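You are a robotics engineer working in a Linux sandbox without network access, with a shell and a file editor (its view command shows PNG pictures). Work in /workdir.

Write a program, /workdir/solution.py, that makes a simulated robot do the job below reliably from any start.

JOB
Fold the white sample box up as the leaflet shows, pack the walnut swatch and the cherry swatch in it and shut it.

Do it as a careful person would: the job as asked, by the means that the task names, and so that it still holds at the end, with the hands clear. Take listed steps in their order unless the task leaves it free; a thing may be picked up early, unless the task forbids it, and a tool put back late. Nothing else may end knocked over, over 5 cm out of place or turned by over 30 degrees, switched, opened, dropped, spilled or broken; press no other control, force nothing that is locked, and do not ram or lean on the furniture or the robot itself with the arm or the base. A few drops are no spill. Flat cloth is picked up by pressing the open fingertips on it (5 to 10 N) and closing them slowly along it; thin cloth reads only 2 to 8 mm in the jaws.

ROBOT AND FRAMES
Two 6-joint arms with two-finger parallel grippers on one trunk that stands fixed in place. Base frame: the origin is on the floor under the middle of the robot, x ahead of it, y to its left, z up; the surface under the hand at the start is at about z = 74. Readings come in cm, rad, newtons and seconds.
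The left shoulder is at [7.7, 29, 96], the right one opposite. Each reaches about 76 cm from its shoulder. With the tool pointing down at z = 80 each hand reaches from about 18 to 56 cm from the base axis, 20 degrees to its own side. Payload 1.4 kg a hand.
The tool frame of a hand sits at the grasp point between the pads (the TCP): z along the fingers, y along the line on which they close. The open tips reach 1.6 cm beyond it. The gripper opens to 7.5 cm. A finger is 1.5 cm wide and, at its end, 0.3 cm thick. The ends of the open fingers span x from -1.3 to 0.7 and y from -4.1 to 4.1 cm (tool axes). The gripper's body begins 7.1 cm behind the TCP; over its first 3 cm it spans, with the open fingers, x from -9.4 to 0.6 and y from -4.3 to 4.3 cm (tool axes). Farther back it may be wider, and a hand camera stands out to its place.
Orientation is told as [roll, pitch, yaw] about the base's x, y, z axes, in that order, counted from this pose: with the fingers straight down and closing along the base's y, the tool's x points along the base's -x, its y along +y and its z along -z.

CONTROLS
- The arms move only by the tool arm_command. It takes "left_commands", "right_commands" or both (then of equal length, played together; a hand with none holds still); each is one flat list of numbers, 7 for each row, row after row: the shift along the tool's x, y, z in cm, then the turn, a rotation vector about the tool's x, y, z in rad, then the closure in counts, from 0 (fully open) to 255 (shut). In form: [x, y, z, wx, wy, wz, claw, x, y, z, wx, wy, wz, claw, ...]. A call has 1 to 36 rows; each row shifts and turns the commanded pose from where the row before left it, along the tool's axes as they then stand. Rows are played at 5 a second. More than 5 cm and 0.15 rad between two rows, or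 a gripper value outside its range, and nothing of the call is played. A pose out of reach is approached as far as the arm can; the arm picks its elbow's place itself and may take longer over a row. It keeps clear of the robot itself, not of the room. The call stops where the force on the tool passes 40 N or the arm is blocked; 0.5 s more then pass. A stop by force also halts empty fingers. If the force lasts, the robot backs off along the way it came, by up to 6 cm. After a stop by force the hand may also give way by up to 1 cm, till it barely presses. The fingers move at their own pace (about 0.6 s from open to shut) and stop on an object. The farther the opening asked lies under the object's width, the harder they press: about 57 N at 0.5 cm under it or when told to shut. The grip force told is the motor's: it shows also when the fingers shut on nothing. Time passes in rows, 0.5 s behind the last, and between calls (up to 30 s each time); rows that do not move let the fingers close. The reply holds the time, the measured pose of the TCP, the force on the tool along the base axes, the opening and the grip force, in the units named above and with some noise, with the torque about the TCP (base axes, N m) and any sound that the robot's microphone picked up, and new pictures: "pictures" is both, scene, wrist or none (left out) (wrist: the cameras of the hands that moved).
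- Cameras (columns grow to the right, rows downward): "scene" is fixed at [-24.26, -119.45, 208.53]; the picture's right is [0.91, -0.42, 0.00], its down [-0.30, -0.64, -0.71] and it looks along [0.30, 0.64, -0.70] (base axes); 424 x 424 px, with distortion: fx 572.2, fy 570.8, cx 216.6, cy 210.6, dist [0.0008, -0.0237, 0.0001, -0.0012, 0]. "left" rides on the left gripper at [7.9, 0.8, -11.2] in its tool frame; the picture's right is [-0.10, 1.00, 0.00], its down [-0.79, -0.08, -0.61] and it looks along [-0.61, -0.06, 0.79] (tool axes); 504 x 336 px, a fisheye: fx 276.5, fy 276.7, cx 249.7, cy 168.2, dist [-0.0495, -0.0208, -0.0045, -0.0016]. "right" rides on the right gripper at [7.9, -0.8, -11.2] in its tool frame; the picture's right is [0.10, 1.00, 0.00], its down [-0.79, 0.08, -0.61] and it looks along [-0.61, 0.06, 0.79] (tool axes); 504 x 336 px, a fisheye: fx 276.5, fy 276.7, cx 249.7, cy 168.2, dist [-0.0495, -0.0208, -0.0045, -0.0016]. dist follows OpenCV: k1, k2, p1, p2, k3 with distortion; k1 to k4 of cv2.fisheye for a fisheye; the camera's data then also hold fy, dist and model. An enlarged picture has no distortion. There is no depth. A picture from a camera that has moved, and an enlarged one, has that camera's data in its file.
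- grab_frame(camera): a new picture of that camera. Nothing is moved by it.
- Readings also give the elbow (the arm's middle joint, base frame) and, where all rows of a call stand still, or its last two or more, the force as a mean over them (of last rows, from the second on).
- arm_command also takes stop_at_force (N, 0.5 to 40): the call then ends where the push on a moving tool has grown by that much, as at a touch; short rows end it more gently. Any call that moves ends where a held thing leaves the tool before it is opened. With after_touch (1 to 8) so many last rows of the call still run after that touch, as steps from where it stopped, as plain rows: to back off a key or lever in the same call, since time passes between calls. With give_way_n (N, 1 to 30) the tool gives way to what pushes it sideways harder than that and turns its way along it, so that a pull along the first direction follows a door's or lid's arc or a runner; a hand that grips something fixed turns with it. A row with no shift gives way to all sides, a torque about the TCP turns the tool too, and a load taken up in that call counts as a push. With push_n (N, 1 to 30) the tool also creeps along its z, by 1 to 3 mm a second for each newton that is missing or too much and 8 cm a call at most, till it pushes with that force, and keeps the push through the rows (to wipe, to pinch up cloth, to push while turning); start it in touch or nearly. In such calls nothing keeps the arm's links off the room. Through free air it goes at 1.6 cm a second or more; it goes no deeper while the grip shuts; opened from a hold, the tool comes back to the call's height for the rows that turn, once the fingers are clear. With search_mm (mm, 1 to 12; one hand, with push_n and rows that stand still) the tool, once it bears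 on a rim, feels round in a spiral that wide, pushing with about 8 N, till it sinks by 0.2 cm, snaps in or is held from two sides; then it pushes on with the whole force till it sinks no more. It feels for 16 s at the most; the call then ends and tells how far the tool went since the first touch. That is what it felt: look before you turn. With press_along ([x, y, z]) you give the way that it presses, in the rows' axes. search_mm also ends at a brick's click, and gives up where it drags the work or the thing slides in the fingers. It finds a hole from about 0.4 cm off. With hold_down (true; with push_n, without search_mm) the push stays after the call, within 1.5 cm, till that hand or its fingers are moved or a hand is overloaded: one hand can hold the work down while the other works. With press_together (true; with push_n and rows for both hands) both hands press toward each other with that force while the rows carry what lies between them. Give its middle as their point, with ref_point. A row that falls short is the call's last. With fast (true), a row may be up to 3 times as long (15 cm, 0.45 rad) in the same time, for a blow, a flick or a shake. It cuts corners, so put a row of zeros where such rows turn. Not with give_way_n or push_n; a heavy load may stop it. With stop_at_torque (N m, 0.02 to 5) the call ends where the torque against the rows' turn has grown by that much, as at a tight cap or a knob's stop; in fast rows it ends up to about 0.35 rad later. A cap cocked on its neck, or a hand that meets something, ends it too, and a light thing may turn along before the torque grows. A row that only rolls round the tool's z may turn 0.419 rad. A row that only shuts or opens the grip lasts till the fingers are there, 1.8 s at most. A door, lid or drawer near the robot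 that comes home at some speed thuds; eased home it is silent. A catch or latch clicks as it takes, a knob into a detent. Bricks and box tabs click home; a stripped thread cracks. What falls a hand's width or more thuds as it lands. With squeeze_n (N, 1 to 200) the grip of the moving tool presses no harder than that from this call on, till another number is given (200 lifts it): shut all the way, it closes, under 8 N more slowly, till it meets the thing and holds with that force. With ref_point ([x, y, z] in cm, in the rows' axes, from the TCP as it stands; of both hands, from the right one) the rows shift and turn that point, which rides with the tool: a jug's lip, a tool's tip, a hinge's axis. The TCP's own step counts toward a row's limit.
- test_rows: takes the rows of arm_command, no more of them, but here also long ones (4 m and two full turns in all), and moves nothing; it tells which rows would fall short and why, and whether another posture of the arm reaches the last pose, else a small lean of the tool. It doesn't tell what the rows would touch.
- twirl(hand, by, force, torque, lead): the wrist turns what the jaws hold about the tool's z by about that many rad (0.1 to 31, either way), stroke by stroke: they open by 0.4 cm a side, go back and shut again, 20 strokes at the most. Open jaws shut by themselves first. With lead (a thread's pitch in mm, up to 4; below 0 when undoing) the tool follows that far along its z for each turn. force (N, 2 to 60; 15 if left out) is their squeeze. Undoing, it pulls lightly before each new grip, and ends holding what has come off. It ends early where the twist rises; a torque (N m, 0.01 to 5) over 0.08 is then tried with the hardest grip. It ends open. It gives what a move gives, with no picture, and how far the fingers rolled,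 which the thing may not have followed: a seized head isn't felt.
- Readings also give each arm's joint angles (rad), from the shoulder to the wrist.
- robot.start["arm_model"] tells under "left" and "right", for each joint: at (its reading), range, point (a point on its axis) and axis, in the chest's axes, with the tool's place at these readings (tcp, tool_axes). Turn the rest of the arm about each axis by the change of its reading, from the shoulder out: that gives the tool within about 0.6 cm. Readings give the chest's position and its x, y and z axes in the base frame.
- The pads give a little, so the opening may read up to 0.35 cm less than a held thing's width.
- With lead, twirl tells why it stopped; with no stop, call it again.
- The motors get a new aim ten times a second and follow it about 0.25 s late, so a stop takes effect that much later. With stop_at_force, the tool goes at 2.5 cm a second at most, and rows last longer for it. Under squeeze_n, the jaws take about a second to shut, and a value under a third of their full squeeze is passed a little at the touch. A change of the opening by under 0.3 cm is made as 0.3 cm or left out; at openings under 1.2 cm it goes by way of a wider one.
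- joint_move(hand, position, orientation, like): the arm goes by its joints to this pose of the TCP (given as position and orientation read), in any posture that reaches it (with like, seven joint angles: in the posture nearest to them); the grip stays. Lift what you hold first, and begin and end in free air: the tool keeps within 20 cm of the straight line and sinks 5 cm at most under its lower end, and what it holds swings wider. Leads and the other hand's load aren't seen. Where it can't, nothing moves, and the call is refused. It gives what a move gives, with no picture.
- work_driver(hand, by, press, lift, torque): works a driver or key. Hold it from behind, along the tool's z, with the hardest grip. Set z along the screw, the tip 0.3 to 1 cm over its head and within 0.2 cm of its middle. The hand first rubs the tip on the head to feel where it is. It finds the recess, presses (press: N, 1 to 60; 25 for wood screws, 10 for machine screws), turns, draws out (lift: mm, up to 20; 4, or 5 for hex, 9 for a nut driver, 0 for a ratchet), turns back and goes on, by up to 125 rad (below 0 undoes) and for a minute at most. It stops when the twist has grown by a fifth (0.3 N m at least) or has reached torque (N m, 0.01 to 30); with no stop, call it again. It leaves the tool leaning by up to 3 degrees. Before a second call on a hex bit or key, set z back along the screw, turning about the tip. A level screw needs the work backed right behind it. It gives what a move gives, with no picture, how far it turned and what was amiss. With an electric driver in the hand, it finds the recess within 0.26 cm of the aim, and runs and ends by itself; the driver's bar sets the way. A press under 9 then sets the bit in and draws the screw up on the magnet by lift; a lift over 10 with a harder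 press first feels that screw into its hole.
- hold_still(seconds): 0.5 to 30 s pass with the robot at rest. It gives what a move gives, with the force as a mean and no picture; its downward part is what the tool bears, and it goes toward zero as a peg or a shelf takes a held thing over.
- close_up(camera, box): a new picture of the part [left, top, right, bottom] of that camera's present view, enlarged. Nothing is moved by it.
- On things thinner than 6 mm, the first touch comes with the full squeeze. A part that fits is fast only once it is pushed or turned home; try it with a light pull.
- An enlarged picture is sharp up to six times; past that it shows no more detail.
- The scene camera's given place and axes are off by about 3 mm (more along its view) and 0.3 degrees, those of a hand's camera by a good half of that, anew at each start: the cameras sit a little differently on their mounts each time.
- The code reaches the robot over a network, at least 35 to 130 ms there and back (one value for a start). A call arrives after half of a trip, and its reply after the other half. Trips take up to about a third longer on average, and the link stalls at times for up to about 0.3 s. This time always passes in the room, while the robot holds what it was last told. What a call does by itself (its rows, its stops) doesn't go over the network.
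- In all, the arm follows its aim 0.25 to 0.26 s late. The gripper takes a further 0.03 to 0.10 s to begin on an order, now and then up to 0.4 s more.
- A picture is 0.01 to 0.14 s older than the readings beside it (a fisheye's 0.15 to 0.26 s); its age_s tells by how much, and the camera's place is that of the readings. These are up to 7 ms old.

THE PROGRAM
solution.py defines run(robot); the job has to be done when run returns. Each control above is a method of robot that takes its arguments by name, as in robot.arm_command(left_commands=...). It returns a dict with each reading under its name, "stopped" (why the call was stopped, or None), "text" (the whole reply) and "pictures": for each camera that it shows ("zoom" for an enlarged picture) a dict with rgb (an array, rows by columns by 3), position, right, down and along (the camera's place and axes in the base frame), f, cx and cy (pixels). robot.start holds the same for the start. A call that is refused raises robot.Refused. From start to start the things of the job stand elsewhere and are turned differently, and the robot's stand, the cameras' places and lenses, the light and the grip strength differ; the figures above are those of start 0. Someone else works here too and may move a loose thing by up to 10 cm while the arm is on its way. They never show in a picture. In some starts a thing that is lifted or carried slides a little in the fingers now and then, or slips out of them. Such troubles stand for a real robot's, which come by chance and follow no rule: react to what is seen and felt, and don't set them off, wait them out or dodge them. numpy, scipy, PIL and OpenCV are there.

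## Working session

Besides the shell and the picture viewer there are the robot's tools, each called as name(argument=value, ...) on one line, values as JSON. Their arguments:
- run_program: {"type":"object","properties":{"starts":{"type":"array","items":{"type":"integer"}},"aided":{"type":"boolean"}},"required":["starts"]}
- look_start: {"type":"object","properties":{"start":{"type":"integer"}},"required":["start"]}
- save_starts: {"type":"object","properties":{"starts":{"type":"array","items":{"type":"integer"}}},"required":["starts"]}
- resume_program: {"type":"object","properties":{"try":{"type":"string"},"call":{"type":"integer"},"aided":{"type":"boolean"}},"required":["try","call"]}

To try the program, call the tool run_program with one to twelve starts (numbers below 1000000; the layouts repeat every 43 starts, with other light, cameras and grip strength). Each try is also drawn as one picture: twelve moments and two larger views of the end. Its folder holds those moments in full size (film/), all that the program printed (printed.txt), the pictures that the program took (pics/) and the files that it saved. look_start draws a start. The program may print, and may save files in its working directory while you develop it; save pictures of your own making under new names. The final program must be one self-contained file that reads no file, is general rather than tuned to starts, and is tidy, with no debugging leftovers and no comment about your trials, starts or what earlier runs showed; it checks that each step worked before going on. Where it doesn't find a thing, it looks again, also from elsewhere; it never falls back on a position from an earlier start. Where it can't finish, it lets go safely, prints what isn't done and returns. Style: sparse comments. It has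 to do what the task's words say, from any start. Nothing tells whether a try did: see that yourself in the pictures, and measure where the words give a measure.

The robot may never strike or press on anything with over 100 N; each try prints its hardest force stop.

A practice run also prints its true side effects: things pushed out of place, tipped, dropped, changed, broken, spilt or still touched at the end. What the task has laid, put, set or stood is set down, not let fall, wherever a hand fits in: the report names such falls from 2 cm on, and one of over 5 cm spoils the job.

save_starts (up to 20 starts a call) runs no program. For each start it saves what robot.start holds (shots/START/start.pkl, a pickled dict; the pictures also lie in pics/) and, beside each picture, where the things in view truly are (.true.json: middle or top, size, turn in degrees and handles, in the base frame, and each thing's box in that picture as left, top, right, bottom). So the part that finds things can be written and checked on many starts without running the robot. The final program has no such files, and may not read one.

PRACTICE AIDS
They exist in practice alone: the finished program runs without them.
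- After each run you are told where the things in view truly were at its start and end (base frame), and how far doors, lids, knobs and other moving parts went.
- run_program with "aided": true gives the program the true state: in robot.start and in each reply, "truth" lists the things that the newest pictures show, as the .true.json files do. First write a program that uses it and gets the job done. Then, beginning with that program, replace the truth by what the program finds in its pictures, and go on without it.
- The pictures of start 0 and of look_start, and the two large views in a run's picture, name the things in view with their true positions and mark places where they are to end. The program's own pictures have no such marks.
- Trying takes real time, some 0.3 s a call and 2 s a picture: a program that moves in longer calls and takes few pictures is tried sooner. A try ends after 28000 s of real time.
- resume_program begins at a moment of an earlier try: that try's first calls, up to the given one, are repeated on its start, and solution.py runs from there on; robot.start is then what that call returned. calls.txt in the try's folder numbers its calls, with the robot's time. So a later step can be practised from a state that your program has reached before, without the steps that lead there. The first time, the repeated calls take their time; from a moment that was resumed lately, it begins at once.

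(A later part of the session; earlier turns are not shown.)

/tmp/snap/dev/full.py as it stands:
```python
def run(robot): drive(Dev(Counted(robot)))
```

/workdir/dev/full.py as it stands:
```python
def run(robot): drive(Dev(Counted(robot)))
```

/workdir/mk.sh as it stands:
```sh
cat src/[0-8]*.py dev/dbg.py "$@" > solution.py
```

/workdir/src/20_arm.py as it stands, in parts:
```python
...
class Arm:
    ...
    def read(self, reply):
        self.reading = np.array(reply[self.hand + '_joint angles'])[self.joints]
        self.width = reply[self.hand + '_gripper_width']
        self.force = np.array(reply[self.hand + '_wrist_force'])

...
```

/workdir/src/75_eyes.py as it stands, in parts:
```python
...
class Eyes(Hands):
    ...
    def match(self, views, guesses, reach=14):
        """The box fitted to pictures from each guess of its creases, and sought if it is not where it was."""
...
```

View /workdir/view/a.png

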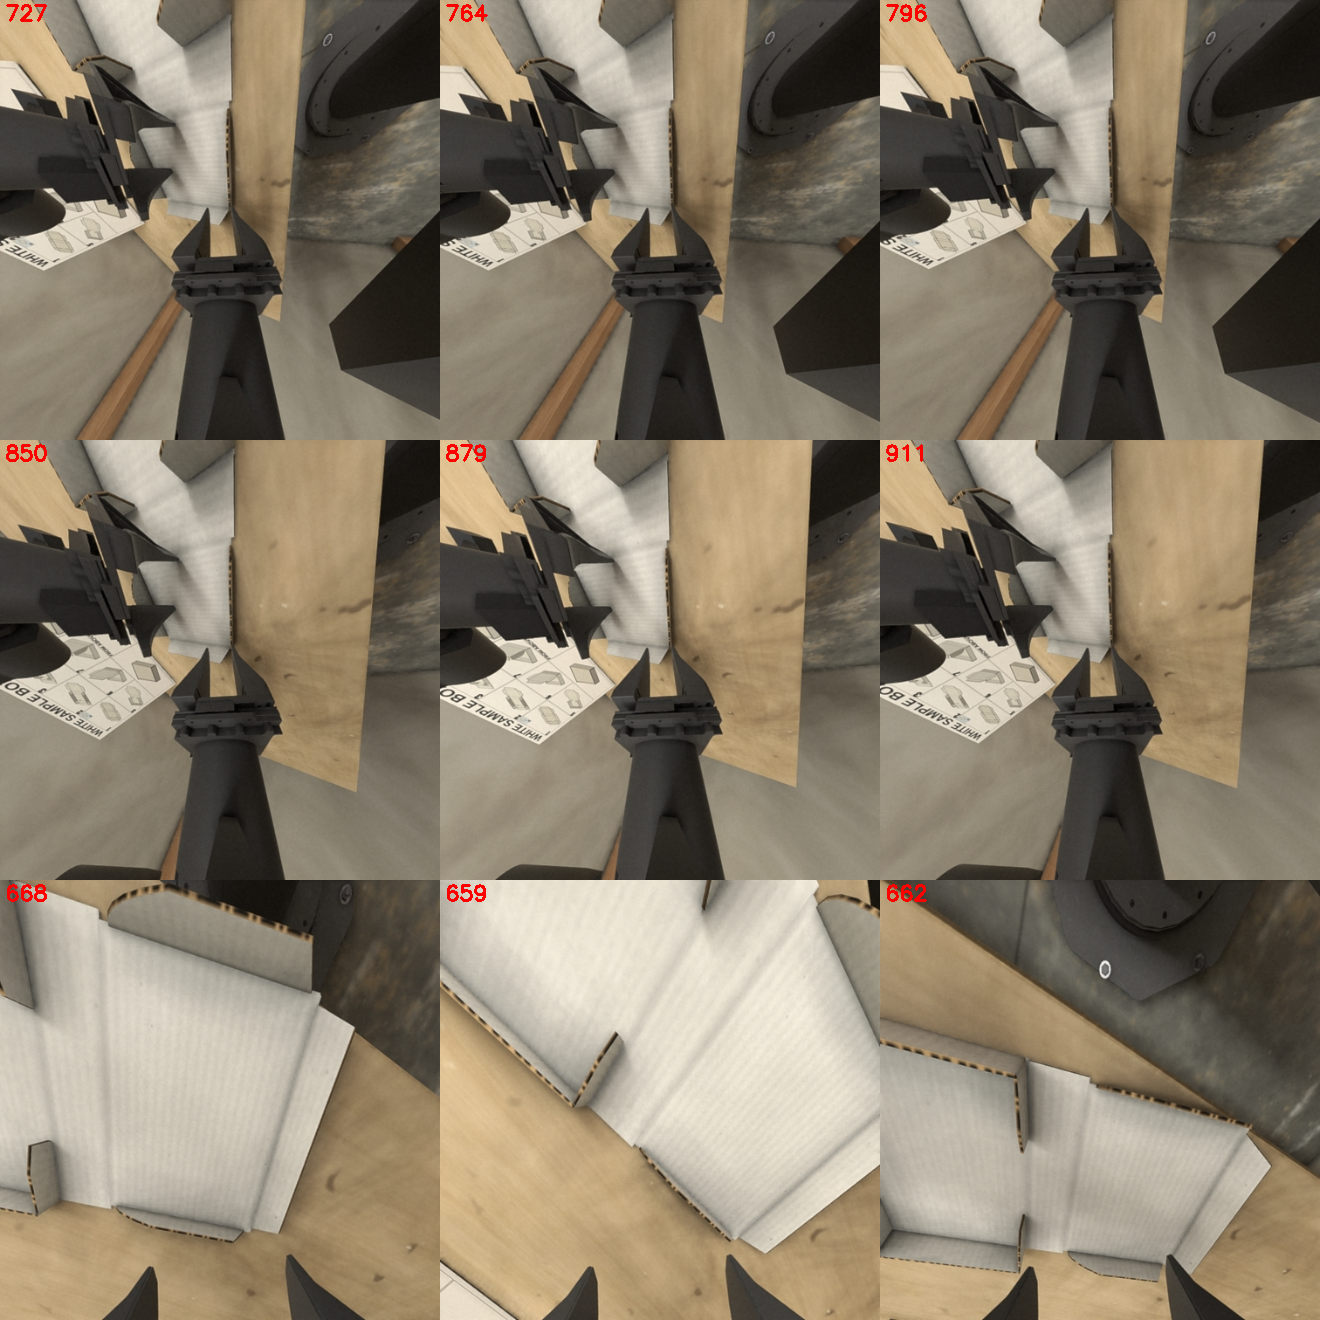

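```bash
cd /workdir; cat > dev/wings.py <<'E'
import glob, re, sys
from collections import defaultdict
rows=[]
for p in sorted(sum((glob.glob('runs/%s/log.txt'%g) for g in sys.argv[1:]),[])):
    L=open(p,errors='ignore').read().split('\n'); state={}; cur=None
    for l in L:
        m=re.match(r'#(\d+) (\w+) (.*?): (left|right) (.*) merit ([\d.]+) help (.*)',l)
        if m: cur=dict(n=m[1],do=m[2],name=m[3],hand=m[4],opt=m[5],merit=m[6],help=m[7],mx=defaultdict(int),before=dict(state))
        if l.startswith('      #') and cur:
            for k,v in re.findall(r'\b(NW|FW)=(-?\d+)',l): cur['mx'][k]=max(cur['mx'][k],int(v))
        m=re.match(r'#(\d+) = (.*)\| est',l)
        if m:
            new={k:int(v) for k,v in re.findall(r'\b(NW|FW)=(-?\d+)',m[2])}
            for k in ('NW','FW'):
                a,b=state.get(k,0),new.get(k,0)
                mine=cur and cur['name']=={'NW':'near wing','FW':'far wing'}[k]
                if mine and cur['do']=='CARRY_OVER':
                    rows.append((p,cur['n'],k,a,cur['mx'][k],b,cur['hand'],cur['opt']))
                    if a>25 or b<86: print(p[5:-8],cur['n'],k,a,'max',cur['mx'][k],'->',b,cur['hand'],cur['opt'][18:],cur['merit'])
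                elif not mine and a>80 and b<a-5: print(p[5:-8],'KNOCK',k,a,b,cur and (cur['n'],cur['do'],cur['name'],cur['help']))
            state=new; cur=None
from collections import Counter
c=defaultdict(list)
for r in rows: c[(r[2],r[7][r[7].rindex('('):])].append(r[5])
for k,v in c.items(): print(k,len(v),sum(x<86 for x in v))
E
python3 - '071_*' '075_*' '076_*' '077_*' '083_*' < dev/wings.py | cut -c1-200 | head -60
```

```text
071_start18 449 NW 11 max 37 -> 15 right  19.3, 1, 28, (12, 12)) 1.17
071_start18 590 FW 16 max 40 -> 17 left 24.5, 1, 28, (12, 32)) 1.31
071_start19 519 NW 12 max 12 -> 12 right  19.3, 1, 14, (24, 24)) 0.86
071_start19 534 NW 12 max 0 -> 12 right  22.8, 1, 28, (24, 24)) 1.12
071_start19 547 NW 12 max 0 -> 12 right  22.8, 1, 28, (24, 24)) 1.09
071_start19 570 NW 12 max 0 -> 12 right  22.8, 1, 28, (12, 32)) 0.74
071_start21 517 NW 13 max 44 -> 18 right  19.3, -1, 0, (12, 32)) 1.50
071_start25 526 NW 13 max 13 -> 13 right  19.3, 1, 14, (12, 32)) 1.34
071_start25 543 NW 13 max 114 -> 59 right  19.3, 1, 14, (12, 32)) 1.35
071_start25 579 NW 59 max 59 -> 59 right  19.3, 1, 14, (12, 32)) 1.38
071_start25 595 NW 59 max 0 -> 59 right  19.3, 1, 14, (12, 32)) 1.37
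071_start25 614 NW 59 max 172 -> 94 right  21, 1, 28, (24, 24)) 1.30
071_start29 471 NW 15 max 42 -> 18 right  19.3, 1, 14, (12, 32)) 1.50
075_start36 494 NW 12 max 38 -> 16 right  19.3, 1, 0, (12, 32)) 0.77
076_start62 579 FW 15 max 39 -> 16 left 24.5, 1, 28, (12, 32)) 0.75
076_start73 421 NW 12 max 16 -> 17 right  19.3, 1, 14, (12, 32)) 1.50
076_start81 803 NW 13 max 13 -> 13 left  24.5, 1, 0, (12, 32)) 0.67
076_start81 823 NW 13 max 109 -> 54 left  24.5, 1, 0, (12, 32)) 0.64
076_start81 866 NW 54 max 172 -> 96 left  24.5, 1, 0, (12, 32)) 1.31
077_start49 KNOCK NW 95 89 ('566', 'LIFT', 'back wall', "(('base', -4, -2), 14, 0.0, 90, 35, 90)")
077_start51 437 NW 12 max 12 -> 12 right  19.3, 1, 14, (24, 24)) 1.17
077_start53 435 NW 12 max 18 -> 17 right  19.3, 1, 14, (12, 32)) 1.50
077_start53 468 NW 17 max 105 -> 54 right  19.3, 1, 14, (12, 32)) 1.50
077_start53 506 NW 54 max 172 -> 92 right  19.3, 1, 14, (24, 24)) 1.50
077_start55 540 NW 12 max 12 -> 12 right  19.3, 1, 28, (24, 24)) 1.40
077_start55 572 NW 12 max 38 -> 16 right  19.3, 1, 28, (24, 24)) 1.35
('NW', '(12, 12))') 9 1
('FW', '(12, 32))') 41 2
('NW', '(24, 24))') 21 6
('NW', '(12, 32))') 33 13
('FW', '(24, 24))') 5 0
```

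```bash
cd /workdir; show(){ awk -v a=$2 -v b=$3 '{ if (match($0,/#[0-9]+/)) { n=substr($0,RSTART+1,RLENGTH-1)+0; if (n>=a && n<=b) print } }' runs/$1/log.txt | cut -c1-190; }; show 077_start53 435 505 | head -75
```

```text
  #435 NARROW NW [10.] true [12.] eye [-29.  19.  18.] 743/129 727/143 748/126 733/137
#435 = t=717 front=89 top=95 inner=84 FS=90 FFE=90 FBE=84 NS=90 NFE=90 NBE=89 NW=12 (47.0, -3.8, 74.2, 9.0, 0) | est err(-0.5 1.3 3) inner=91/84 top=88/95
#435 CARRY_OVER near wing: right ('near wing', 180, 19.3, 1, 14, (12, 32)) merit 1.50 help (('lid', np.float64(5.0), 25), 20, 7.5, 90, -14, 90)
  #437 look l 171/5 err(-0.5 1.1 2) inner=91/84 top=88/95
      #438 l at [ 4.9 25.1  1. ] lag [-0.2  0.   0. ] F [ 0. -0. -0.] ff [0. 0. 0.] w7.5 NW=12 (47.0, -3.8, 9.0)
  #442 look r 158/20 err(-0.9 0.9 2) inner=91/84 top=88/95
      #443 r at [-14.3  19.   -0.1] lag [0.2 0.3 0.2] F [ 1.  0. -2.] ff [0. 0. 0.] w5.1  (47.0, -3.8, 9.0)
      #444 r at [-14.1  19.3  -0. ] lag [-0.   0.   0.1] F [-0.  0.  2.] ff [0. 0. 0.] w5.1  (47.0, -3.8, 9.0)
      #446 r at [-12.7  19.7   0.6] lag [-0.2 -0.4 -0.5] F [ 4. -0. -2.] ff [ 4.  0. -0.] w5.1  (47.0, -3.8, 9.0)
      #447 r at [-12.6  19.8   1.1] lag [-0.1 -0.5 -0. ] F [ 4. -1.  3.] ff [5. 0. 1.] w5.1 NW=18 (47.0, -3.8, 9.0)
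      #448 r at [-8.8 19.6  3.8] lag [-3.4 -0.3 -1.8] F [-0. -0.  1.] ff [4. 0. 1.] w4.6  (47.1, -3.8, 9.0)
      #449 r at [-11.   19.3   2.6] lag [-0.4 -0.   0. ] F [-1. -0.  2.] ff [4. 0. 1.] w4.0  (47.1, -3.8, 9.0)
      #450 r at [-8.2 19.8  4. ] lag [-2.1 -0.5 -1.5] F [ 0. -0.  1.] ff [ 5. -0.  2.] w3.5  (47.1, -3.8, 9.0)
      #451 r at [-8.4 19.   2.9] lag [-1.2  0.3 -0.2] F [-1. -0.  2.] ff [ 5. -0.  1.] w3.0  (47.1, -3.8, 9.0)
      #452 r at [-8.5 19.1  2.8] lag [-0.5  0.2 -0. ] F [-1. -0.  2.] ff [ 5.  0. -1.] w3.0  (47.1, -3.8, 9.0)
      #453 r at [-8.  18.8  2.5] lag [-0.4  0.5  0.1] F [0. 0. 1.] ff [ 5. -0. -2.] w3.0  (47.1, -3.8, 9.0)
      #454 r at [-7.9 19.   1.7] lag [0.1 0.3 0.6] F [ 0.  0. -1.] ff [ 4. -0. -3.] w3.0  (47.1, -3.8, 9.0)
      #455 r at [-7.5 19.1  1.2] lag [0.2 0.2 0.7] F [ 0. -0. -1.] ff [ 3. -0. -4.] w3.0  (47.1, -3.8, 9.0)
      #456 r at [-6.8 18.8  1. ] lag [0.1 0.5 0.7] F [ 0.  0. -1.] ff [ 3. -0. -5.] w3.0  (47.1, -3.8, 9.0)
      #457 r at [-7.1 18.7  0.3] lag [0.7 0.6 0.8] F [ 1.  0. -2.] ff [ 3. -0. -6.] w3.0  (47.1, -3.8, 9.0)
      #458 r at [-7.1 18.7  0.3] lag [0.8 0.6 0.4] F [ 3.  1. -6.] ff [ 2. -0. -9.] w2.9  (47.1, -3.8, 9.0)
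      #459 r at [-7.2 18.7  0.2] lag [0.8 0.6 0.3] F [  5.   1. -11.] ff [  2.  -0. -12.] w2.9  (47.1, -3.8, 9.0)
  #465 NARROW NW [15.] true [17.] eye [-13.   7.  27.] 644/21 643/21 626/37 634/29
  #468 NARROW NW [16.] true [17.] eye [-28.   8.  18.] 664/127 663/128 664/127 666/125
#468 = t=766 front=89 top=95 inner=84 FS=90 FFE=90 FBE=84 NS=90 NFE=90 NBE=89 NW=17 (47.1, -3.8, 74.2, 9.0, 0) | est err(-0.5 0.8 2) inner=91/84 top=88/95
#468 CARRY_OVER near wing: right ('near wing', 180, 19.3, 1, 14, (12, 32)) merit 1.50 help (('lid', np.float64(5.0), 25), 20, 7.5, 90, -14, 90)
  #470 look l 183/6 err(-0.6 0.9 2) inner=91/84 top=88/95
      #471 l at [ 4.9 25.   0.8] lag [ 0.  -0.1  0.2] F [ 0. -0. -1.] ff [0. 0. 0.] w7.5  (47.1, -3.8, 9.0)
  #474 look r 167/21 err(-0.8 0.9 2) inner=91/84 top=88/95
      #475 r at [-14.   19.    0.2] lag [-0.   0.3  0.1] F [ 0. -0. -1.] ff [0. 0. 0.] w5.0  (47.1, -3.8, 9.0)
      #476 r at [-13.9  19.3   0.4] lag [-0.1 -0.  -0.2] F [-0. -0.  0.] ff [0. 0. 0.] w5.0  (47.1, -3.8, 9.0)
      #478 r at [-12.6  19.5  -0.1] lag [-0.2 -0.2  0.3] F [ 3. -0.  2.] ff [ 4.  0. -0.] w5.1 NW=14 (47.1, -3.8, 9.0)
      #479 r at [-12.3  19.6   0.8] lag [-0.2 -0.3  0.3] F [ 3. -1.  4.] ff [ 4. -0.  1.] w5.1 NW=29 (47.1, -3.8, 9.0)
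      #480 r at [-11.8  19.4   1.6] lag [-0.1 -0.1  0.3] F [ 3. -1.  4.] ff [ 4. -0.  1.] w4.5 NW=38 (47.3, -3.8, 9.0)
      #481 r at [-11.6  19.1   1.9] lag [0.5 0.2 0.7] F [ 3. -1.  5.] ff [3. 0. 1.] w4.0 NW=40 (47.5, -3.9, 10.0)
      #482 r at [-11.5  19.2   2.1] lag [0.3 0.1 0.4] F [ 3. -1.  5.] ff [3. 0. 1.] w4.0 NW=44 (47.5, -3.9, 10.0)
      #483 r at [-11.5  19.1   2. ] lag [0.4 0.2 0.5] F [ 3. -0.  6.] ff [3. 0. 1.] w4.0  (47.5, -3.9, 10.0)
      #484 r at [-9.5 19.2  3.3] lag [-0.6  0.1 -0.7] F [5. 0. 3.] ff [5. 0. 2.] w3.4 NW=78 (47.6, -3.9, 10.0)
      #485 r at [-8.7 19.3  3.1] lag [-0.9 -0.  -0.4] F [4. 1. 1.] ff [5. 0. 0.] w3.0 NW=93 (47.6, -3.9, 10.0)
      #486 r at [-8.5 19.3  3. ] lag [-0.4 -0.  -0.3] F [ 4.  1. -0.] ff [ 5.  0. -1.] w3.0 NW=96 (47.6, -3.9, 10.0)
      #487 r at [-8.3 19.3  2.8] lag [ 0.  -0.  -0.2] F [ 5.  1. -3.] ff [ 5. -0. -2.] w3.0 NW=100 (47.6, -3.9, 10.0)
      #488 r at [-8.3 19.5  2.1] lag [ 0.5 -0.2  0.2] F [ 6.  1. -5.] ff [ 4. -0. -3.] w3.0 NW=105 (47.6, -3.9, 10.0)
      #489 r at [-8.7 19.5  0.8] lag [ 1.4 -0.2  1.1] F [ 7.  0. -6.] ff [ 3.  0. -4.] w3.0 NW=100 (47.6, -3.9, 10.0)
      #490 r at [-9.  19.6  0.8] lag [ 2.3 -0.3  0.9] F [ 9. -0. -6.] ff [ 3. -0. -5.] w3.0 NW=85 (47.6, -3.9, 10.0)
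   !! #491 arm_command stopped in row 1 (right hand): the force on the tool passed its limit at 40 N (the readings are from after the stop); the commanded pose is now the measured one
      #493 r at [-8.7 19.2 -0.1] lag [2.3 0.1 1.3] F [10. -0. -8.] ff [ 3. -0. -6.] w3.0 NW=62 (47.9, -3.9, 10.0)
      #494 r at [-8.8 19.3 -0.1] lag [2.4 0.  0.8] F [ 11.   0. -12.] ff [ 2. -0. -9.] w3.0  (47.9, -3.9, 10.0)
      #495 r at [-8.8 19.4 -0.1] lag [ 2.4 -0.1  0.6] F [ 14.   1. -17.] ff [  2.   0. -12.] w3.0  (47.9, -3.9, 10.0)
  #503 NARROW NW [54.] true [54.] eye [-14.   8.  27.] 634/35 647/23 642/26 600/46*
```

```bash
cd /workdir; show(){ awk -v a=$2 -v b=$3 '{ if (match($0,/#[0-9]+/)) { n=substr($0,RSTART+1,RLENGTH-1)+0; if (n>=a && n<=b) print } }' runs/$1/log.txt | cut -c1-190; }; show 071_start25 579 613 | head -45; show 077_start55 540 571 | head -30
```

```text
  #579 NARROW NW [59.] true [59.] eye [-22.  29.  19.] 747/235 714/199 721/191 747/235
#579 = t=998 front=89 top=95 inner=84 FS=90 FFE=90 FBE=88 NS=90 NFE=90 NBE=88 NW=59 (34.6, -2.8, 74.2, -13.0, 0) | est err(1.0 -0.1 0) FS=94/90 top=87/95 inner=91/84
#579 CARRY_OVER near wing: right ('near wing', 180, 19.3, 1, 14, (12, 32)) merit 1.38 help (('lid', np.float64(5.0), 25), 20, 7.5, 90, -14, 90)
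  #581 look l 183/7 err(1.1 -0.1 1) FS=94/90 top=87/95 inner=91/84
      #582 l at [ 4.7 24.9  0.9] lag [0.3 0.  0.1] F [ 0. -0. -1.] ff [0. 0. 0.] w7.5 NW=59 (34.6, -2.8, -13.0)
#584 TROUBLE Trouble('an arm was stopped') t=1016 front=89 top=95 inner=84 FS=90 FFE=90 FBE=88 NS=90 NFE=90 NBE=88 NW=59 (34.6, -2.8, 74.2, -13.0, 0)
  #592 NARROW NW [59.] true [59.] eye [-9. 13. 28.] 568/63 567/64 564/62 562/74*
  #595 NARROW NW [59.] true [59.] eye [-28.  10.  19.] 561/94 563/94 561/94 535/94*
#595 = t=1038 front=89 top=95 inner=84 FS=90 FFE=90 FBE=88 NS=90 NFE=90 NBE=88 NW=59 (34.6, -2.8, 74.2, -13.0, 0) | est err(1.0 -0.0 1) top=87/95 inner=91/84
#595 CARRY_OVER near wing: right ('near wing', 180, 19.3, 1, 14, (12, 32)) merit 1.37 help (('lid', np.float64(5.0), 25), 20, 7.5, 90, -14, 90)
  #597 look l 177/12 err(1.1 -0.1 0) top=87/95 inner=91/84
      #598 l at [ 4.5 24.7  0.9] lag [0.4 0.3 0.1] F [ 0.  0. -0.] ff [0. 0. 0.] w7.5  (34.6, -2.8, -13.0)
      #599 l at [ 5.2 25.3  1.1] lag [-0.3 -0.2 -0.1] F [0. 0. 1.] ff [0. 0. 0.] w7.5  (34.6, -2.8, -13.0)
      #600 l at [ 4.4 24.9  0.8] lag [0.4 0.1 0.2] F [-0.  0.  0.] ff [0. 0. 0.] w7.5  (34.6, -2.8, -13.0)
      #601 l at [ 5.1 25.1  1.1] lag [-0.2 -0.  -0.1] F [-0.  0.  1.] ff [0. 0. 0.] w7.5  (34.6, -2.8, -13.0)
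#603 TROUBLE Trouble('an arm was stopped') t=1057 front=89 top=95 inner=84 FS=90 FFE=90 FBE=88 NS=90 NFE=90 NBE=88 NW=59 (34.6, -2.8, 74.2, -13.0, 0)
  #611 NARROW NW [59.] true [59.] eye [-9. 13. 28.] 582/40 579/41 580/42 563/45*
  #540 NARROW NW [10.] true [12.] eye [-26.  25.  18.] 786/123 775/134
#540 = t=875 front=89 top=94 inner=85 FS=90 FFE=90 FBE=84 NS=90 NFE=90 NBE=87 NW=12 (43.0, -3.0, 74.2, -1.0, 0) | est err(0.4 1.6 3) top=87/94 inner=91/85
#540 CARRY_OVER near wing: right ('near wing', 180, 19.3, 1, 28, (24, 24)) merit 1.40 help (('lid', np.float64(5.0), 25), 20, 7.5, 90, 0, 90)
  #542 look l 143/5 err(0.3 1.6 2) top=87/94 inner=91/85
      #543 l at [ 4.9 25.3  1.1] lag [-0.  -0.1 -0.1] F [ 0. -1. -2.] ff [0. 0. 0.] w7.5 NW=12 (43.0, -3.0, -1.0)
  #546 look r 149/8 err(-0.3 1.4 2) top=87/94 inner=91/85
      #547 r at [-14.   18.9  -0.1] lag [0.  0.4 0.3] F [ 1.  1. -1.] ff [0. 0. 0.] w5.0  (43.0, -3.0, -1.0)
      #548 r at [-14.   19.4   0.1] lag [ 0.  -0.1  0.1] F [-1. -1.  3.] ff [0. 0. 0.] w5.0  (43.0, -3.0, -1.0)
      #550 r at [-10.1  19.3   1.3] lag [-2.7  0.  -1.1] F [ 1.  1. -1.] ff [ 4.  0. -0.] w5.0  (43.0, -3.0, -1.0)
      #551 r at [-11.   19.5   2. ] lag [-1.6 -0.2 -0.8] F [-1. -1.  2.] ff [5. 0. 1.] w5.0  (43.0, -3.0, -1.0)
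      #552 r at [-11.1  19.9   2.9] lag [-0.9 -0.6 -1. ] F [-1. -1.  2.] ff [ 4. -0.  1.] w4.6  (43.0, -3.0, -1.0)
      #553 r at [-11.   19.4   2.8] lag [-0.4 -0.1 -0.1] F [-1. -1.  2.] ff [ 4. -0.  1.] w4.0  (43.0, -3.0, -1.0)
      #554 r at [-7.9 19.6  4.4] lag [-2.4 -0.3 -1.9] F [ 1.  0. -1.] ff [5. 0. 2.] w3.4  (43.0, -3.0, -1.0)
      #555 r at [-8.5 19.2  3.4] lag [-1.2  0.1 -0.7] F [ 1.  1. -2.] ff [ 5. -0.  1.] w3.1  (43.0, -3.0, -1.0)
      #556 r at [-8.4 18.8  2.3] lag [-0.6  0.5  0.4] F [ 0.  0. -1.] ff [ 5. -0. -1.] w3.1  (43.0, -3.0, -1.0)
      #557 r at [-7.7 18.8  2.6] lag [-0.7  0.5 -0. ] F [-0.  0. -1.] ff [ 5.  0. -2.] w3.1  (43.0, -3.0, -1.0)
      #558 r at [-7.7 18.6  1.5] lag [-0.   0.7  0.9] F [ 1.  1. -2.] ff [ 4.  0. -3.] w3.1  (43.0, -3.0, -1.0)
      #559 r at [-7.3 18.7  1.6] lag [0.1 0.6 0.3] F [ 1.  1. -2.] ff [ 3. -0. -4.] w3.1  (43.0, -3.0, -1.0)
      #560 r at [-7.1 18.2  0.1] lag [0.4 1.1 1.6] F [ 1.  0. -1.] ff [ 3. -0. -5.] w3.1  (43.0, -3.0, -1.0)
      #561 r at [-6.9 18.2  0.2] lag [0.4 1.1 1. ] F [-0.  0.  0.] ff [ 3.  0. -6.] w3.1  (43.0, -3.0, -1.0)
      #562 r at [-7.1 18.3  0. ] lag [0.7 1.  0.7] F [ 2.  1. -6.] ff [ 2.  0. -9.] w3.1  (43.0, -3.0, -1.0)
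      #563 r at [-7.  18.3 -0. ] lag [0.7 1.  0.6] F [  3.   2. -10.] ff [  2.  -0. -12.] w3.1  (43.0, -3.0, -1.0)
  #569 NARROW NW [9.] true [12.] eye [-12.   6.  27.] 627/16 627/16 627/16 615/27
```

```bash
cd /workdir; sh mk.sh dev/full.py
```

```text
(no output)
```

run_program(starts=[138,95,181,224,267], aided=true)

```text
start 138: the program ran to its end; ended at 1187 s after 731 calls; force stops 1, the hardest at 40 N; side effects: none; picture: runs/085_start138/film.png
truly, at the start (base frame, cm): white sample box middle [45.2, -1.7, 74.1], turned -30.0 degrees; walnut swatch middle [41.2, -34.0, 74.8], turned 160.0 degrees; white sample box inside top [45.3, -1.6, 74.3], turned -30.0 degrees; cherry swatch middle [59.5, -25.9, 74.8], turned -142.0 degrees; white sample box inner wall middle [37.4, -15.5, 74.1], turned to 0.0 degrees (shut 90.0, open 0.0); white sample box wall top middle [38.7, -13.2, 74.1], turned to -0.0 degrees (shut 90.0, open 0.0); white sample box front wall middle [40.0, -10.9, 74.1], turned to -0.0 degrees (shut 90.0, open 0.0); white sample box left lid wing middle [46.0, 21.8, 74.1], turned to 0.0 degrees (shut 90.0, open 0.0); white sample box left front ear middle [29.5, -5.1, 74.1], turned to -0.0 degrees (shut 90.0, open 0.0); white sample box right front ear middle [50.3, -17.0, 74.1], turned to -0.0 degrees (shut 90.0, open 0.0); white sample box left back ear middle [40.0, 13.3, 74.1], turned to 0.0 degrees (shut 90.0, open 0.0); white sample box left side middle [34.8, 4.2, 74.1], turned to 0.0 degrees (shut 90.0, open 0.0); white sample box right side middle [55.7, -7.7, 74.1], turned to 0.0 degrees (shut 90.0, open 0.0); white sample box lid flap middle [60.1, 24.4, 74.1], turned to 0.0 degrees (shut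 90.0, open 0.0); white sample box lid middle [55.4, 16.1, 74.1], turned to 0.0 degrees (shut 90.0, open 0.0); white sample box back wall middle [50.4, 7.4, 74.1], turned to -0.0 degrees (shut 90.0, open 0.0)
truly, at the end (base frame, cm): white sample box middle [42.4, -6.3, 74.1], turned 15.0 degrees; walnut swatch middle [46.3, -4.3, 75.1], turned -77.0 degrees; white sample box inside top [42.4, -6.1, 74.3], turned 15.0 degrees; cherry swatch middle [38.3, -6.2, 75.1], turned -74.0 degrees; white sample box left front ear middle [37.8, -15.6, 76.5], turned to 89.6 degrees (shut 90.0, open 0.0); white sample box wall top middle [44.4, -13.9, 78.9], turned to 81.8 degrees (shut 90.0, open 0.0); white sample box front wall middle [44.4, -14.2, 76.5], turned to 89.5 degrees (shut 90.0, open 0.0); white sample box inner wall middle [44.3, -13.5, 76.6], turned to 97.3 degrees (shut 90.0, open 0.0); white sample box lid flap middle [44.2, -13.1, 76.3], turned to 84.7 degrees (shut 90.0, open 0.0); white sample box left side middle [33.0, -8.7, 76.5], turned to 89.7 degrees (shut 90.0, open 0.0); white sample box left lid wing middle [33.5, -8.1, 76.7], turned to 92.9 degrees (shut 90.0, open 0.0); white sample box right front ear middle [50.9, -12.2, 76.5], turned to 89.6 degrees (shut 90.0, open 0.0); white sample box lid middle [42.2, -5.6, 78.5], turned to 94.9 degrees (shut 90.0, open 0.0); white sample box left back ear middle [33.6, -0.4, 76.5], turned to 89.4 degrees (shut 90.0, open 0.0); white sample box back wall middle [40.3, 1.7, 76.5], turned to 87.5 degrees (shut 90.0, open 0.0); white sample box right back ear middle [47.2, 3.0, 76.5], turned to 89.8 degrees (shut 90.0, open 0.0)
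truly, parts that move: white sample box inner wall turns from 90 (shut) to 0 (open) degrees: 0 at the start, 0 to 110 on the way, 97.3 at the end; white sample box wall top turns from 90 (shut) to 0 (open) degrees: -0 at the start, -1 to 97.5 on the way, 81.8 at the end; white sample box front wall turns from 90 (shut) to 0 (open) degrees: -0 at the start, -0.6 to 91.1 on the way, 89.5 at the end; white sample box left lid wing turns from 90 (shut) to 0 (open) degrees: 0 at the start, 0 to 172 on the way, 92.9 at the end; white sample box left front ear turns from 90 (shut) to 0 (open) degrees: -0 at the start, -78.9 to 172 on the way, 89.6 at the end; white sample box right front ear turns from 90 (shut) to 0 (open) degrees: -0 at the start, -78.1 to 172 on the way, 89.6 at the end; white sample box left back ear turns from 90 (shut) to 0 (open) degrees: 0 at the start, -78.9 to 172 on the way, 89.4 at the end; white sample box left side turns from 90 (shut) to 0 (open) degrees: 0 at the start, 0 to 161.4 on the way, 89.7 at the end
finished

start 95: the program ran to its end; ended at 1271 s after 795 calls; force stops 1, the hardest at 40 N; side effects: none; picture: runs/085_start95/film.png
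truly, at the start (base frame, cm): white sample box middle [45.2, -1.7, 74.1], turned -30.0 degrees; walnut swatch middle [41.2, -34.0, 74.8], turned 160.0 degrees; white sample box inside top [45.3, -1.6, 74.3], turned -30.0 degrees; cherry swatch middle [59.5, -25.9, 74.8], turned -142.0 degrees; white sample box inner wall middle [37.4, -15.5, 74.1], turned to 0.0 degrees (shut 90.0, open 0.0); white sample box wall top middle [38.7, -13.2, 74.1], turned to -0.0 degrees (shut 90.0, open 0.0); white sample box front wall middle [40.0, -10.9, 74.1], turned to -0.0 degrees (shut 90.0, open 0.0); white sample box left front ear middle [29.5, -5.1, 74.1], turned to -0.0 degrees (shut 90.0, open 0.0); white sample box right front ear middle [50.3, -17.0, 74.1], turned to -0.0 degrees (shut 90.0, open 0.0); white sample box left lid wing middle [46.0, 21.8, 74.1], turned to 0.0 degrees (shut 90.0, open 0.0); white sample box left side middle [34.8, 4.2, 74.1], turned to 0.0 degrees (shut 90.0, open 0.0); white sample box left back ear middle [40.0, 13.3, 74.1], turned to 0.0 degrees (shut 90.0, open 0.0); white sample box right side middle [55.7, -7.7, 74.1], turned to 0.0 degrees (shut 90.0, open 0.0); white sample box lid flap middle [60.1, 24.4, 74.1], turned to 0.0 degrees (shut 90.0, open 0.0); white sample box lid middle [55.4, 16.1, 74.1], turned to 0.0 degrees (shut 90.0, open 0.0); white sample box back wall middle [50.4, 7.4, 74.1], turned to -0.0 degrees (shut 90.0, open 0.0)
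truly, at the end (base frame, cm): white sample box middle [44.2, -10.8, 74.1], turned 8.0 degrees; walnut swatch middle [48.1, -9.5, 75.1], turned -79.0 degrees; white sample box inside top [44.2, -10.7, 74.3], turned 8.0 degrees; cherry swatch middle [40.1, -11.3, 75.1], turned 101.0 degrees; white sample box left front ear middle [38.7, -19.6, 76.5], turned to 89.6 degrees (shut 90.0, open 0.0); white sample box wall top middle [45.3, -18.6, 78.9], turned to 88.8 degrees (shut 90.0, open 0.0); white sample box front wall middle [45.4, -18.9, 76.5], turned to 89.4 degrees (shut 90.0, open 0.0); white sample box inner wall middle [45.3, -18.2, 76.6], turned to 90.3 degrees (shut 90.0, open 0.0); white sample box lid flap middle [45.2, -17.8, 76.3], turned to 84.7 degrees (shut 90.0, open 0.0); white sample box left side middle [34.7, -12.2, 76.5], turned to 89.8 degrees (shut 90.0, open 0.0); white sample box left lid wing middle [35.0, -11.7, 76.7], turned to 89.0 degrees (shut 90.0, open 0.0); white sample box right front ear middle [52.0, -17.6, 76.5], turned to 89.6 degrees (shut 90.0, open 0.0); white sample box lid middle [44.1, -10.1, 78.5], turned to 95.0 degrees (shut 90.0, open 0.0); white sample box left back ear middle [36.1, -4.1, 76.5], turned to 89.4 degrees (shut 90.0, open 0.0); white sample box right side middle [53.8, -9.4, 76.5], turned to 89.6 degrees (shut 90.0, open 0.0); white sample box back wall middle [43.0, -2.6, 76.5], turned to 87.5 degrees (shut 90.0, open 0.0)
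truly, parts that move: white sample box inner wall turns from 90 (shut) to 0 (open) degrees: 0 at the start, 0 to 109.7 on the way, 90.3 at the end; white sample box wall top turns from 90 (shut) to 0 (open) degrees: -0 at the start, -0.9 to 98.1 on the way, 88.8 at the end; white sample box front wall turns from 90 (shut) to 0 (open) degrees: -0 at the start, -0.6 to 90.9 on the way, 89.4 at the end; white sample box left front ear turns from 90 (shut) to 0 (open) degrees: -0 at the start, -78.9 to 172 on the way, 89.6 at the end; white sample box right front ear turns from 90 (shut) to 0 (open) degrees: -0 at the start, -77.4 to 172 on the way, 89.6 at the end; white sample box left lid wing turns from 90 (shut) to 0 (open) degrees: 0 at the start, 0 to 172 on the way, 89 at the end; white sample box left side turns from 90 (shut) to 0 (open) degrees: 0 at the start, 0 to 161.5 on the way, 89.8 at the end; white sample box left back ear turns from 90 (shut) to 0 (open) degrees: 0 at the start, -78.9 to 172 on the way, 89.4 at the end
finished

start 181: the program crashed; ended at 1308 s after 758 calls; force stops 0; side effects: none; picture: runs/085_start181/film.png
truly, at the start (base frame, cm): white sample box middle [45.2, -1.7, 74.1], turned -30.0 degrees; walnut swatch middle [41.2, -34.0, 74.8], turned 160.0 degrees; white sample box inside top [45.3, -1.6, 74.3], turned -30.0 degrees; cherry swatch middle [59.5, -25.9, 74.8], turned -142.0 degrees; white sample box inner wall middle [37.4, -15.5, 74.1], turned to 0.0 degrees (shut 90.0, open 0.0); white sample box left lid wing middle [46.0, 21.8, 74.1], turned to 0.0 degrees (shut 90.0, open 0.0); white sample box wall top middle [38.7, -13.2, 74.1], turned to -0.0 degrees (shut 90.0, open 0.0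); white sample box right front ear middle [50.3, -17.0, 74.1], turned to -0.0 degrees (shut 90.0, open 0.0); white sample box front wall middle [40.0, -10.9, 74.1], turned to -0.0 degrees (shut 90.0, open 0.0); white sample box left back ear middle [40.0, 13.3, 74.1], turned to 0.0 degrees (shut 90.0, open 0.0); white sample box left front ear middle [29.5, -5.1, 74.1], turned to -0.0 degrees (shut 90.0, open 0.0); white sample box lid flap middle [60.1, 24.4, 74.1], turned to 0.0 degrees (shut 90.0, open 0.0); white sample box lid middle [55.4, 16.1, 74.1], turned to 0.0 degrees (shut 90.0, open 0.0); white sample box left side middle [34.8, 4.2, 74.1], turned to 0.0 degrees (shut 90.0, open 0.0); white sample box right side middle [55.7, -7.7, 74.1], turned to 0.0 degrees (shut 90.0, open 0.0); white sample box back wall middle [50.4, 7.4, 74.1], turned to -0.0 degrees (shut 90.0, open 0.0)
truly, at the end (base frame, cm): white sample box middle [39.9, -17.6, 74.1], turned -28.0 degrees; walnut swatch middle [41.2, -34.0, 74.8], turned 160.0 degrees; white sample box inside top [40.0, -17.4, 74.3], turned -28.0 degrees; cherry swatch middle [54.8, -36.9, 74.8], turned -179.0 degrees; white sample box back wall middle [44.9, -8.3, 74.2], turned to 0.0 degrees (shut 90.0, open 0.0); white sample box right back ear middle [49.8, -13.9, 76.5], turned to 89.1 degrees (shut 90.0, open 0.0); white sample box left back ear middle [37.5, -7.3, 76.5], turned to 87.7 degrees (shut 90.0, open 0.0); white sample box right side middle [48.5, -22.1, 76.5], turned to 89.6 degrees (shut 90.0, open 0.0); white sample box left side middle [31.4, -13.0, 76.5], turned to 89.7 degrees (shut 90.0, open 0.0); white sample box inner wall middle [36.4, -24.2, 76.5], turned to 85.7 degrees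 (shut 90.0, open 0.0); white sample box wall top middle [36.2, -24.5, 78.8], turned to 93.4 degrees (shut 90.0, open 0.0); white sample box front wall middle [36.1, -24.8, 76.5], turned to 89.4 degrees (shut 90.0, open 0.0); white sample box right front ear middle [42.2, -27.7, 76.5], turned to 89.6 degrees (shut 90.0, open 0.0); white sample box left front ear middle [30.3, -21.3, 76.5], turned to 89.6 degrees (shut 90.0, open 0.0); white sample box lid middle [49.6, 0.6, 74.2], turned to -0.0 degrees (shut 90.0, open 0.0); white sample box right lid wing middle [58.3, -3.8, 75.9], turned to 73.0 degrees (shut 90.0, open 0.0)
truly, parts that move: white sample box inner wall turns from 90 (shut) to 0 (open) degrees: 0 at the start, 0 to 110.1 on the way, 85.7 at the end; white sample box left lid wing turns from 90 (shut) to 0 (open) degrees: 0 at the start, 0 to 172 on the way, 73.2 at the end; white sample box wall top turns from 90 (shut) to 0 (open) degrees: -0 at the start, -1.5 to 98 on the way, 93.4 at the end; white sample box right front ear turns from 90 (shut) to 0 (open) degrees: -0 at the start, -74.8 to 172 on the way, 89.6 at the end; white sample box front wall turns from 90 (shut) to 0 (open) degrees: -0 at the start, -1.1 to 90.9 on the way, 89.4 at the end; white sample box left back ear turns from 90 (shut) to 0 (open) degrees: 0 at the start, -78.8 to 172 on the way, 87.7 at the end; white sample box left front ear turns from 90 (shut) to 0 (open) degrees: -0 at the start, -78.9 to 172 on the way, 89.6 at the end; white sample box lid flap turns from 90 (shut) to 0 (open) degrees: 0 at the start, 0 to 105.5 on the way, 55.5 at the end
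Traceback (most recent call last):
  File "solution.py", line 2427, in run
    def run(robot): drive(Dev(Counted(robot)))
                    ~~~~~^^^^^^^^^^^^^^^^^^^^^
  File "solution.py", line 2411, in drive
    for k in names[names.index(first):names.index(last) + 1]: log('== %s (real %.0f s, cpu %.0f s)' % (k, time.time() - t0, time.process_time())); S[k]()
                                                                                                                                                   ~~~~^^
  File "solution.py", line 2402, in <lambda>
    wings=lambda: c.finish(c.flap_chores, WINGS + ['tuck']), back=w(c.lid_chores, ['back wall']), pack=c.pack, lid=w(c.lid_chores, ['lid']))
                  ~~~~~~~~^^^^^^^^^^^^^^^^^^^^^^^^^^^^^^^^^
  File "solution.py", line 2077, in finish
    self.work(lines, names)
    ~~~~~~~~~^^^^^^^^^^^^^^
  File "solution.py", line 2057, in work
    self.trace_plan(name, do, plan)  # DEV
    ~~~~~~~~~~~~~~~^^^^^^^^^^^^^^^^
  File "solution.py", line 2379, in trace_plan
    log('#%d %s %s: %s %s merit %.2f help %s' % (c.robot.n, do.__name__.upper(), name, plan.arm.hand, plan.option, plan.merit, plan.help))
                                                                                       ^^^^^^^^^^^^^
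AttributeError: 'NoneType' object has no attribute 'hand'

start 224: the program ran to its end; ended at 1368 s after 846 calls; force stops 2, the hardest at 40 N; side effects: none; picture: runs/085_start224/film.png
truly, at the start (base frame, cm): white sample box middle [45.2, -1.7, 74.1], turned -30.0 degrees; walnut swatch middle [41.2, -34.0, 74.8], turned 160.0 degrees; white sample box inside top [45.3, -1.6, 74.3], turned -30.0 degrees; cherry swatch middle [59.5, -25.9, 74.8], turned -142.0 degrees; white sample box inner wall middle [37.4, -15.5, 74.1], turned to 0.0 degrees (shut 90.0, open 0.0); white sample box wall top middle [38.7, -13.2, 74.1], turned to -0.0 degrees (shut 90.0, open 0.0); white sample box front wall middle [40.0, -10.9, 74.1], turned to -0.0 degrees (shut 90.0, open 0.0); white sample box left lid wing middle [46.0, 21.8, 74.1], turned to 0.0 degrees (shut 90.0, open 0.0); white sample box left front ear middle [29.5, -5.1, 74.1], turned to -0.0 degrees (shut 90.0, open 0.0); white sample box right front ear middle [50.3, -17.0, 74.1], turned to -0.0 degrees (shut 90.0, open 0.0); white sample box left back ear middle [40.0, 13.3, 74.1], turned to 0.0 degrees (shut 90.0, open 0.0); white sample box left side middle [34.8, 4.2, 74.1], turned to 0.0 degrees (shut 90.0, open 0.0); white sample box lid flap middle [60.1, 24.4, 74.1], turned to 0.0 degrees (shut 90.0, open 0.0); white sample box right side middle [55.7, -7.7, 74.1], turned to 0.0 degrees (shut 90.0, open 0.0); white sample box lid middle [55.4, 16.1, 74.1], turned to 0.0 degrees (shut 90.0, open 0.0); white sample box back wall middle [50.4, 7.4, 74.1], turned to -0.0 degrees (shut 90.0, open 0.0)
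truly, at the end (base frame, cm): white sample box middle [37.9, -14.1, 74.1], turned -17.0 degrees; walnut swatch middle [41.9, -14.4, 75.1], turned -104.0 degrees; white sample box inside top [37.9, -13.9, 74.3], turned -17.0 degrees; cherry swatch middle [34.5, -12.2, 75.1], turned -105.0 degrees; white sample box wall top middle [35.6, -21.6, 78.9], turned to 88.3 degrees (shut 90.0, open 0.0); white sample box front wall middle [35.5, -21.9, 76.5], turned to 89.4 degrees (shut 90.0, open 0.0); white sample box inner wall middle [35.7, -21.3, 76.6], turned to 90.9 degrees (shut 90.0, open 0.0); white sample box lid flap middle [35.9, -20.8, 76.4], turned to 85.0 degrees (shut 90.0, open 0.0); white sample box right front ear middle [42.1, -23.6, 76.5], turned to 89.6 degrees (shut 90.0, open 0.0); white sample box left front ear middle [29.2, -19.7, 76.5], turned to 89.6 degrees (shut 90.0, open 0.0); white sample box lid middle [38.1, -13.4, 78.6], turned to 94.7 degrees (shut 90.0, open 0.0); white sample box right side middle [47.1, -16.9, 76.5], turned to 89.8 degrees (shut 90.0, open 0.0); white sample box right lid wing middle [46.7, -16.3, 76.8], turned to 94.0 degrees (shut 90.0, open 0.0); white sample box left side middle [28.7, -11.3, 76.5], turned to 90.5 degrees (shut 90.0, open 0.0); white sample box left lid wing middle [29.2, -11.0, 76.7], turned to 89.9 degrees (shut 90.0, open 0.0); white sample box back wall middle [40.3, -6.2, 76.5], turned to 87.4 degrees (shut 90.0, open 0.0)
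truly, parts that move: white sample box inner wall turns from 90 (shut) to 0 (open) degrees: 0 at the start, 0 to 109.6 on the way, 90.9 at the end; white sample box wall top turns from 90 (shut) to 0 (open) degrees: -0 at the start, -0.7 to 98.3 on the way, 88.3 at the end; white sample box front wall turns from 90 (shut) to 0 (open) degrees: -0 at the start, -0.3 to 90.9 on the way, 89.4 at the end; white sample box left lid wing turns from 90 (shut) to 0 (open) degrees: 0 at the start, 0 to 172 on the way, 89.9 at the end; white sample box left front ear turns from 90 (shut) to 0 (open) degrees: -0 at the start, -78.8 to 172 on the way, 89.6 at the end; white sample box right front ear turns from 90 (shut) to 0 (open) degrees: -0 at the start, -78.7 to 172 on the way, 89.6 at the end; white sample box left back ear turns from 90 (shut) to 0 (open) degrees: 0 at the start, -78.8 to 172 on the way, 89.4 at the end; white sample box left side turns from 90 (shut) to 0 (open) degrees: 0 at the start, 0 to 161.5 on the way, 90.5 at the end
finished

start 267: the program ran to its end; ended at 1249 s after 778 calls; force stops 2, the hardest at 46 N; side effects: none; picture: runs/085_start267/film.png
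truly, at the start (base frame, cm): white sample box middle [45.2, -1.7, 74.1], turned -30.0 degrees; walnut swatch middle [41.2, -34.0, 74.8], turned 160.0 degrees; white sample box inside top [45.3, -1.6, 74.3], turned -30.0 degrees; cherry swatch middle [59.5, -25.9, 74.8], turned -142.0 degrees; white sample box inner wall middle [37.4, -15.5, 74.1], turned to 0.0 degrees (shut 90.0, open 0.0); white sample box wall top middle [38.7, -13.2, 74.1], turned to -0.0 degrees (shut 90.0, open 0.0); white sample box right front ear middle [50.3, -17.0, 74.1], turned to -0.0 degrees (shut 90.0, open 0.0); white sample box left lid wing middle [46.0, 21.8, 74.1], turned to 0.0 degrees (shut 90.0, open 0.0); white sample box front wall middle [40.0, -10.9, 74.1], turned to -0.0 degrees (shut 90.0, open 0.0); white sample box left back ear middle [40.0, 13.3, 74.1], turned to 0.0 degrees (shut 90.0, open 0.0); white sample box left front ear middle [29.5, -5.1, 74.1], turned to -0.0 degrees (shut 90.0, open 0.0); white sample box lid flap middle [60.1, 24.4, 74.1], turned to 0.0 degrees (shut 90.0, open 0.0); white sample box right side middle [55.7, -7.7, 74.1], turned to 0.0 degrees (shut 90.0, open 0.0); white sample box lid middle [55.4, 16.1, 74.1], turned to 0.0 degrees (shut 90.0, open 0.0); white sample box left side middle [34.8, 4.2, 74.1], turned to 0.0 degrees (shut 90.0, open 0.0); white sample box back wall middle [50.4, 7.4, 74.1], turned to -0.0 degrees (shut 90.0, open 0.0)
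truly, at the end (base frame, cm): white sample box middle [42.3, -6.3, 74.1], turned 16.0 degrees; walnut swatch middle [46.0, -4.4, 75.1], turned -75.0 degrees; white sample box inside top [42.2, -6.1, 74.3], turned 16.0 degrees; cherry swatch middle [38.0, -6.6, 75.1], turned -74.0 degrees; white sample box left front ear middle [38.0, -15.7, 76.5], turned to 89.6 degrees (shut 90.0, open 0.0); white sample box wall top middle [44.4, -13.8, 78.8], turned to 90.7 degrees (shut 90.0, open 0.0); white sample box front wall middle [44.5, -14.1, 76.5], turned to 89.4 degrees (shut 90.0, open 0.0); white sample box inner wall middle [44.3, -13.4, 76.5], turned to 88.4 degrees (shut 90.0, open 0.0); white sample box lid flap middle [44.2, -13.0, 76.3], turned to 84.7 degrees (shut 90.0, open 0.0); white sample box left side middle [33.0, -9.0, 76.5], turned to 89.8 degrees (shut 90.0, open 0.0); white sample box left lid wing middle [33.3, -8.4, 76.7], turned to 91.7 degrees (shut 90.0, open 0.0); white sample box right front ear middle [50.9, -11.9, 76.5], turned to 89.6 degrees (shut 90.0, open 0.0); white sample box lid middle [42.1, -5.6, 78.5], turned to 94.9 degrees (shut 90.0, open 0.0); white sample box left back ear middle [33.3, -0.7, 76.5], turned to 89.4 degrees (shut 90.0, open 0.0); white sample box back wall middle [40.0, 1.7, 76.5], turned to 87.5 degrees (shut 90.0, open 0.0)
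truly, parts that move: white sample box inner wall turns from 90 (shut) to 0 (open) degrees: 0 at the start, 0 to 109.9 on the way, 88.4 at the end; white sample box wall top turns from 90 (shut) to 0 (open) degrees: -0 at the start, -1.1 to 98.1 on the way, 90.7 at the end; white sample box right front ear turns from 90 (shut) to 0 (open) degrees: -0 at the start, -78.3 to 172 on the way, 89.6 at the end; white sample box left lid wing turns from 90 (shut) to 0 (open) degrees: 0 at the start, 0 to 172 on the way, 91.7 at the end; white sample box front wall turns from 90 (shut) to 0 (open) degrees: -0 at the start, -0.6 to 91.2 on the way, 89.4 at the end; white sample box left back ear turns from 90 (shut) to 0 (open) degrees: 0 at the start, -78.9 to 172 on the way, 89.4 at the end; white sample box left front ear turns from 90 (shut) to 0 (open) degrees: -0 at the start, -78.9 to 172 on the way, 89.6 at the end; white sample box lid flap turns from 90 (shut) to 0 (open) degrees: 0 at the start, 0 to 116.1 on the way, 84.7 at the end
finished
```

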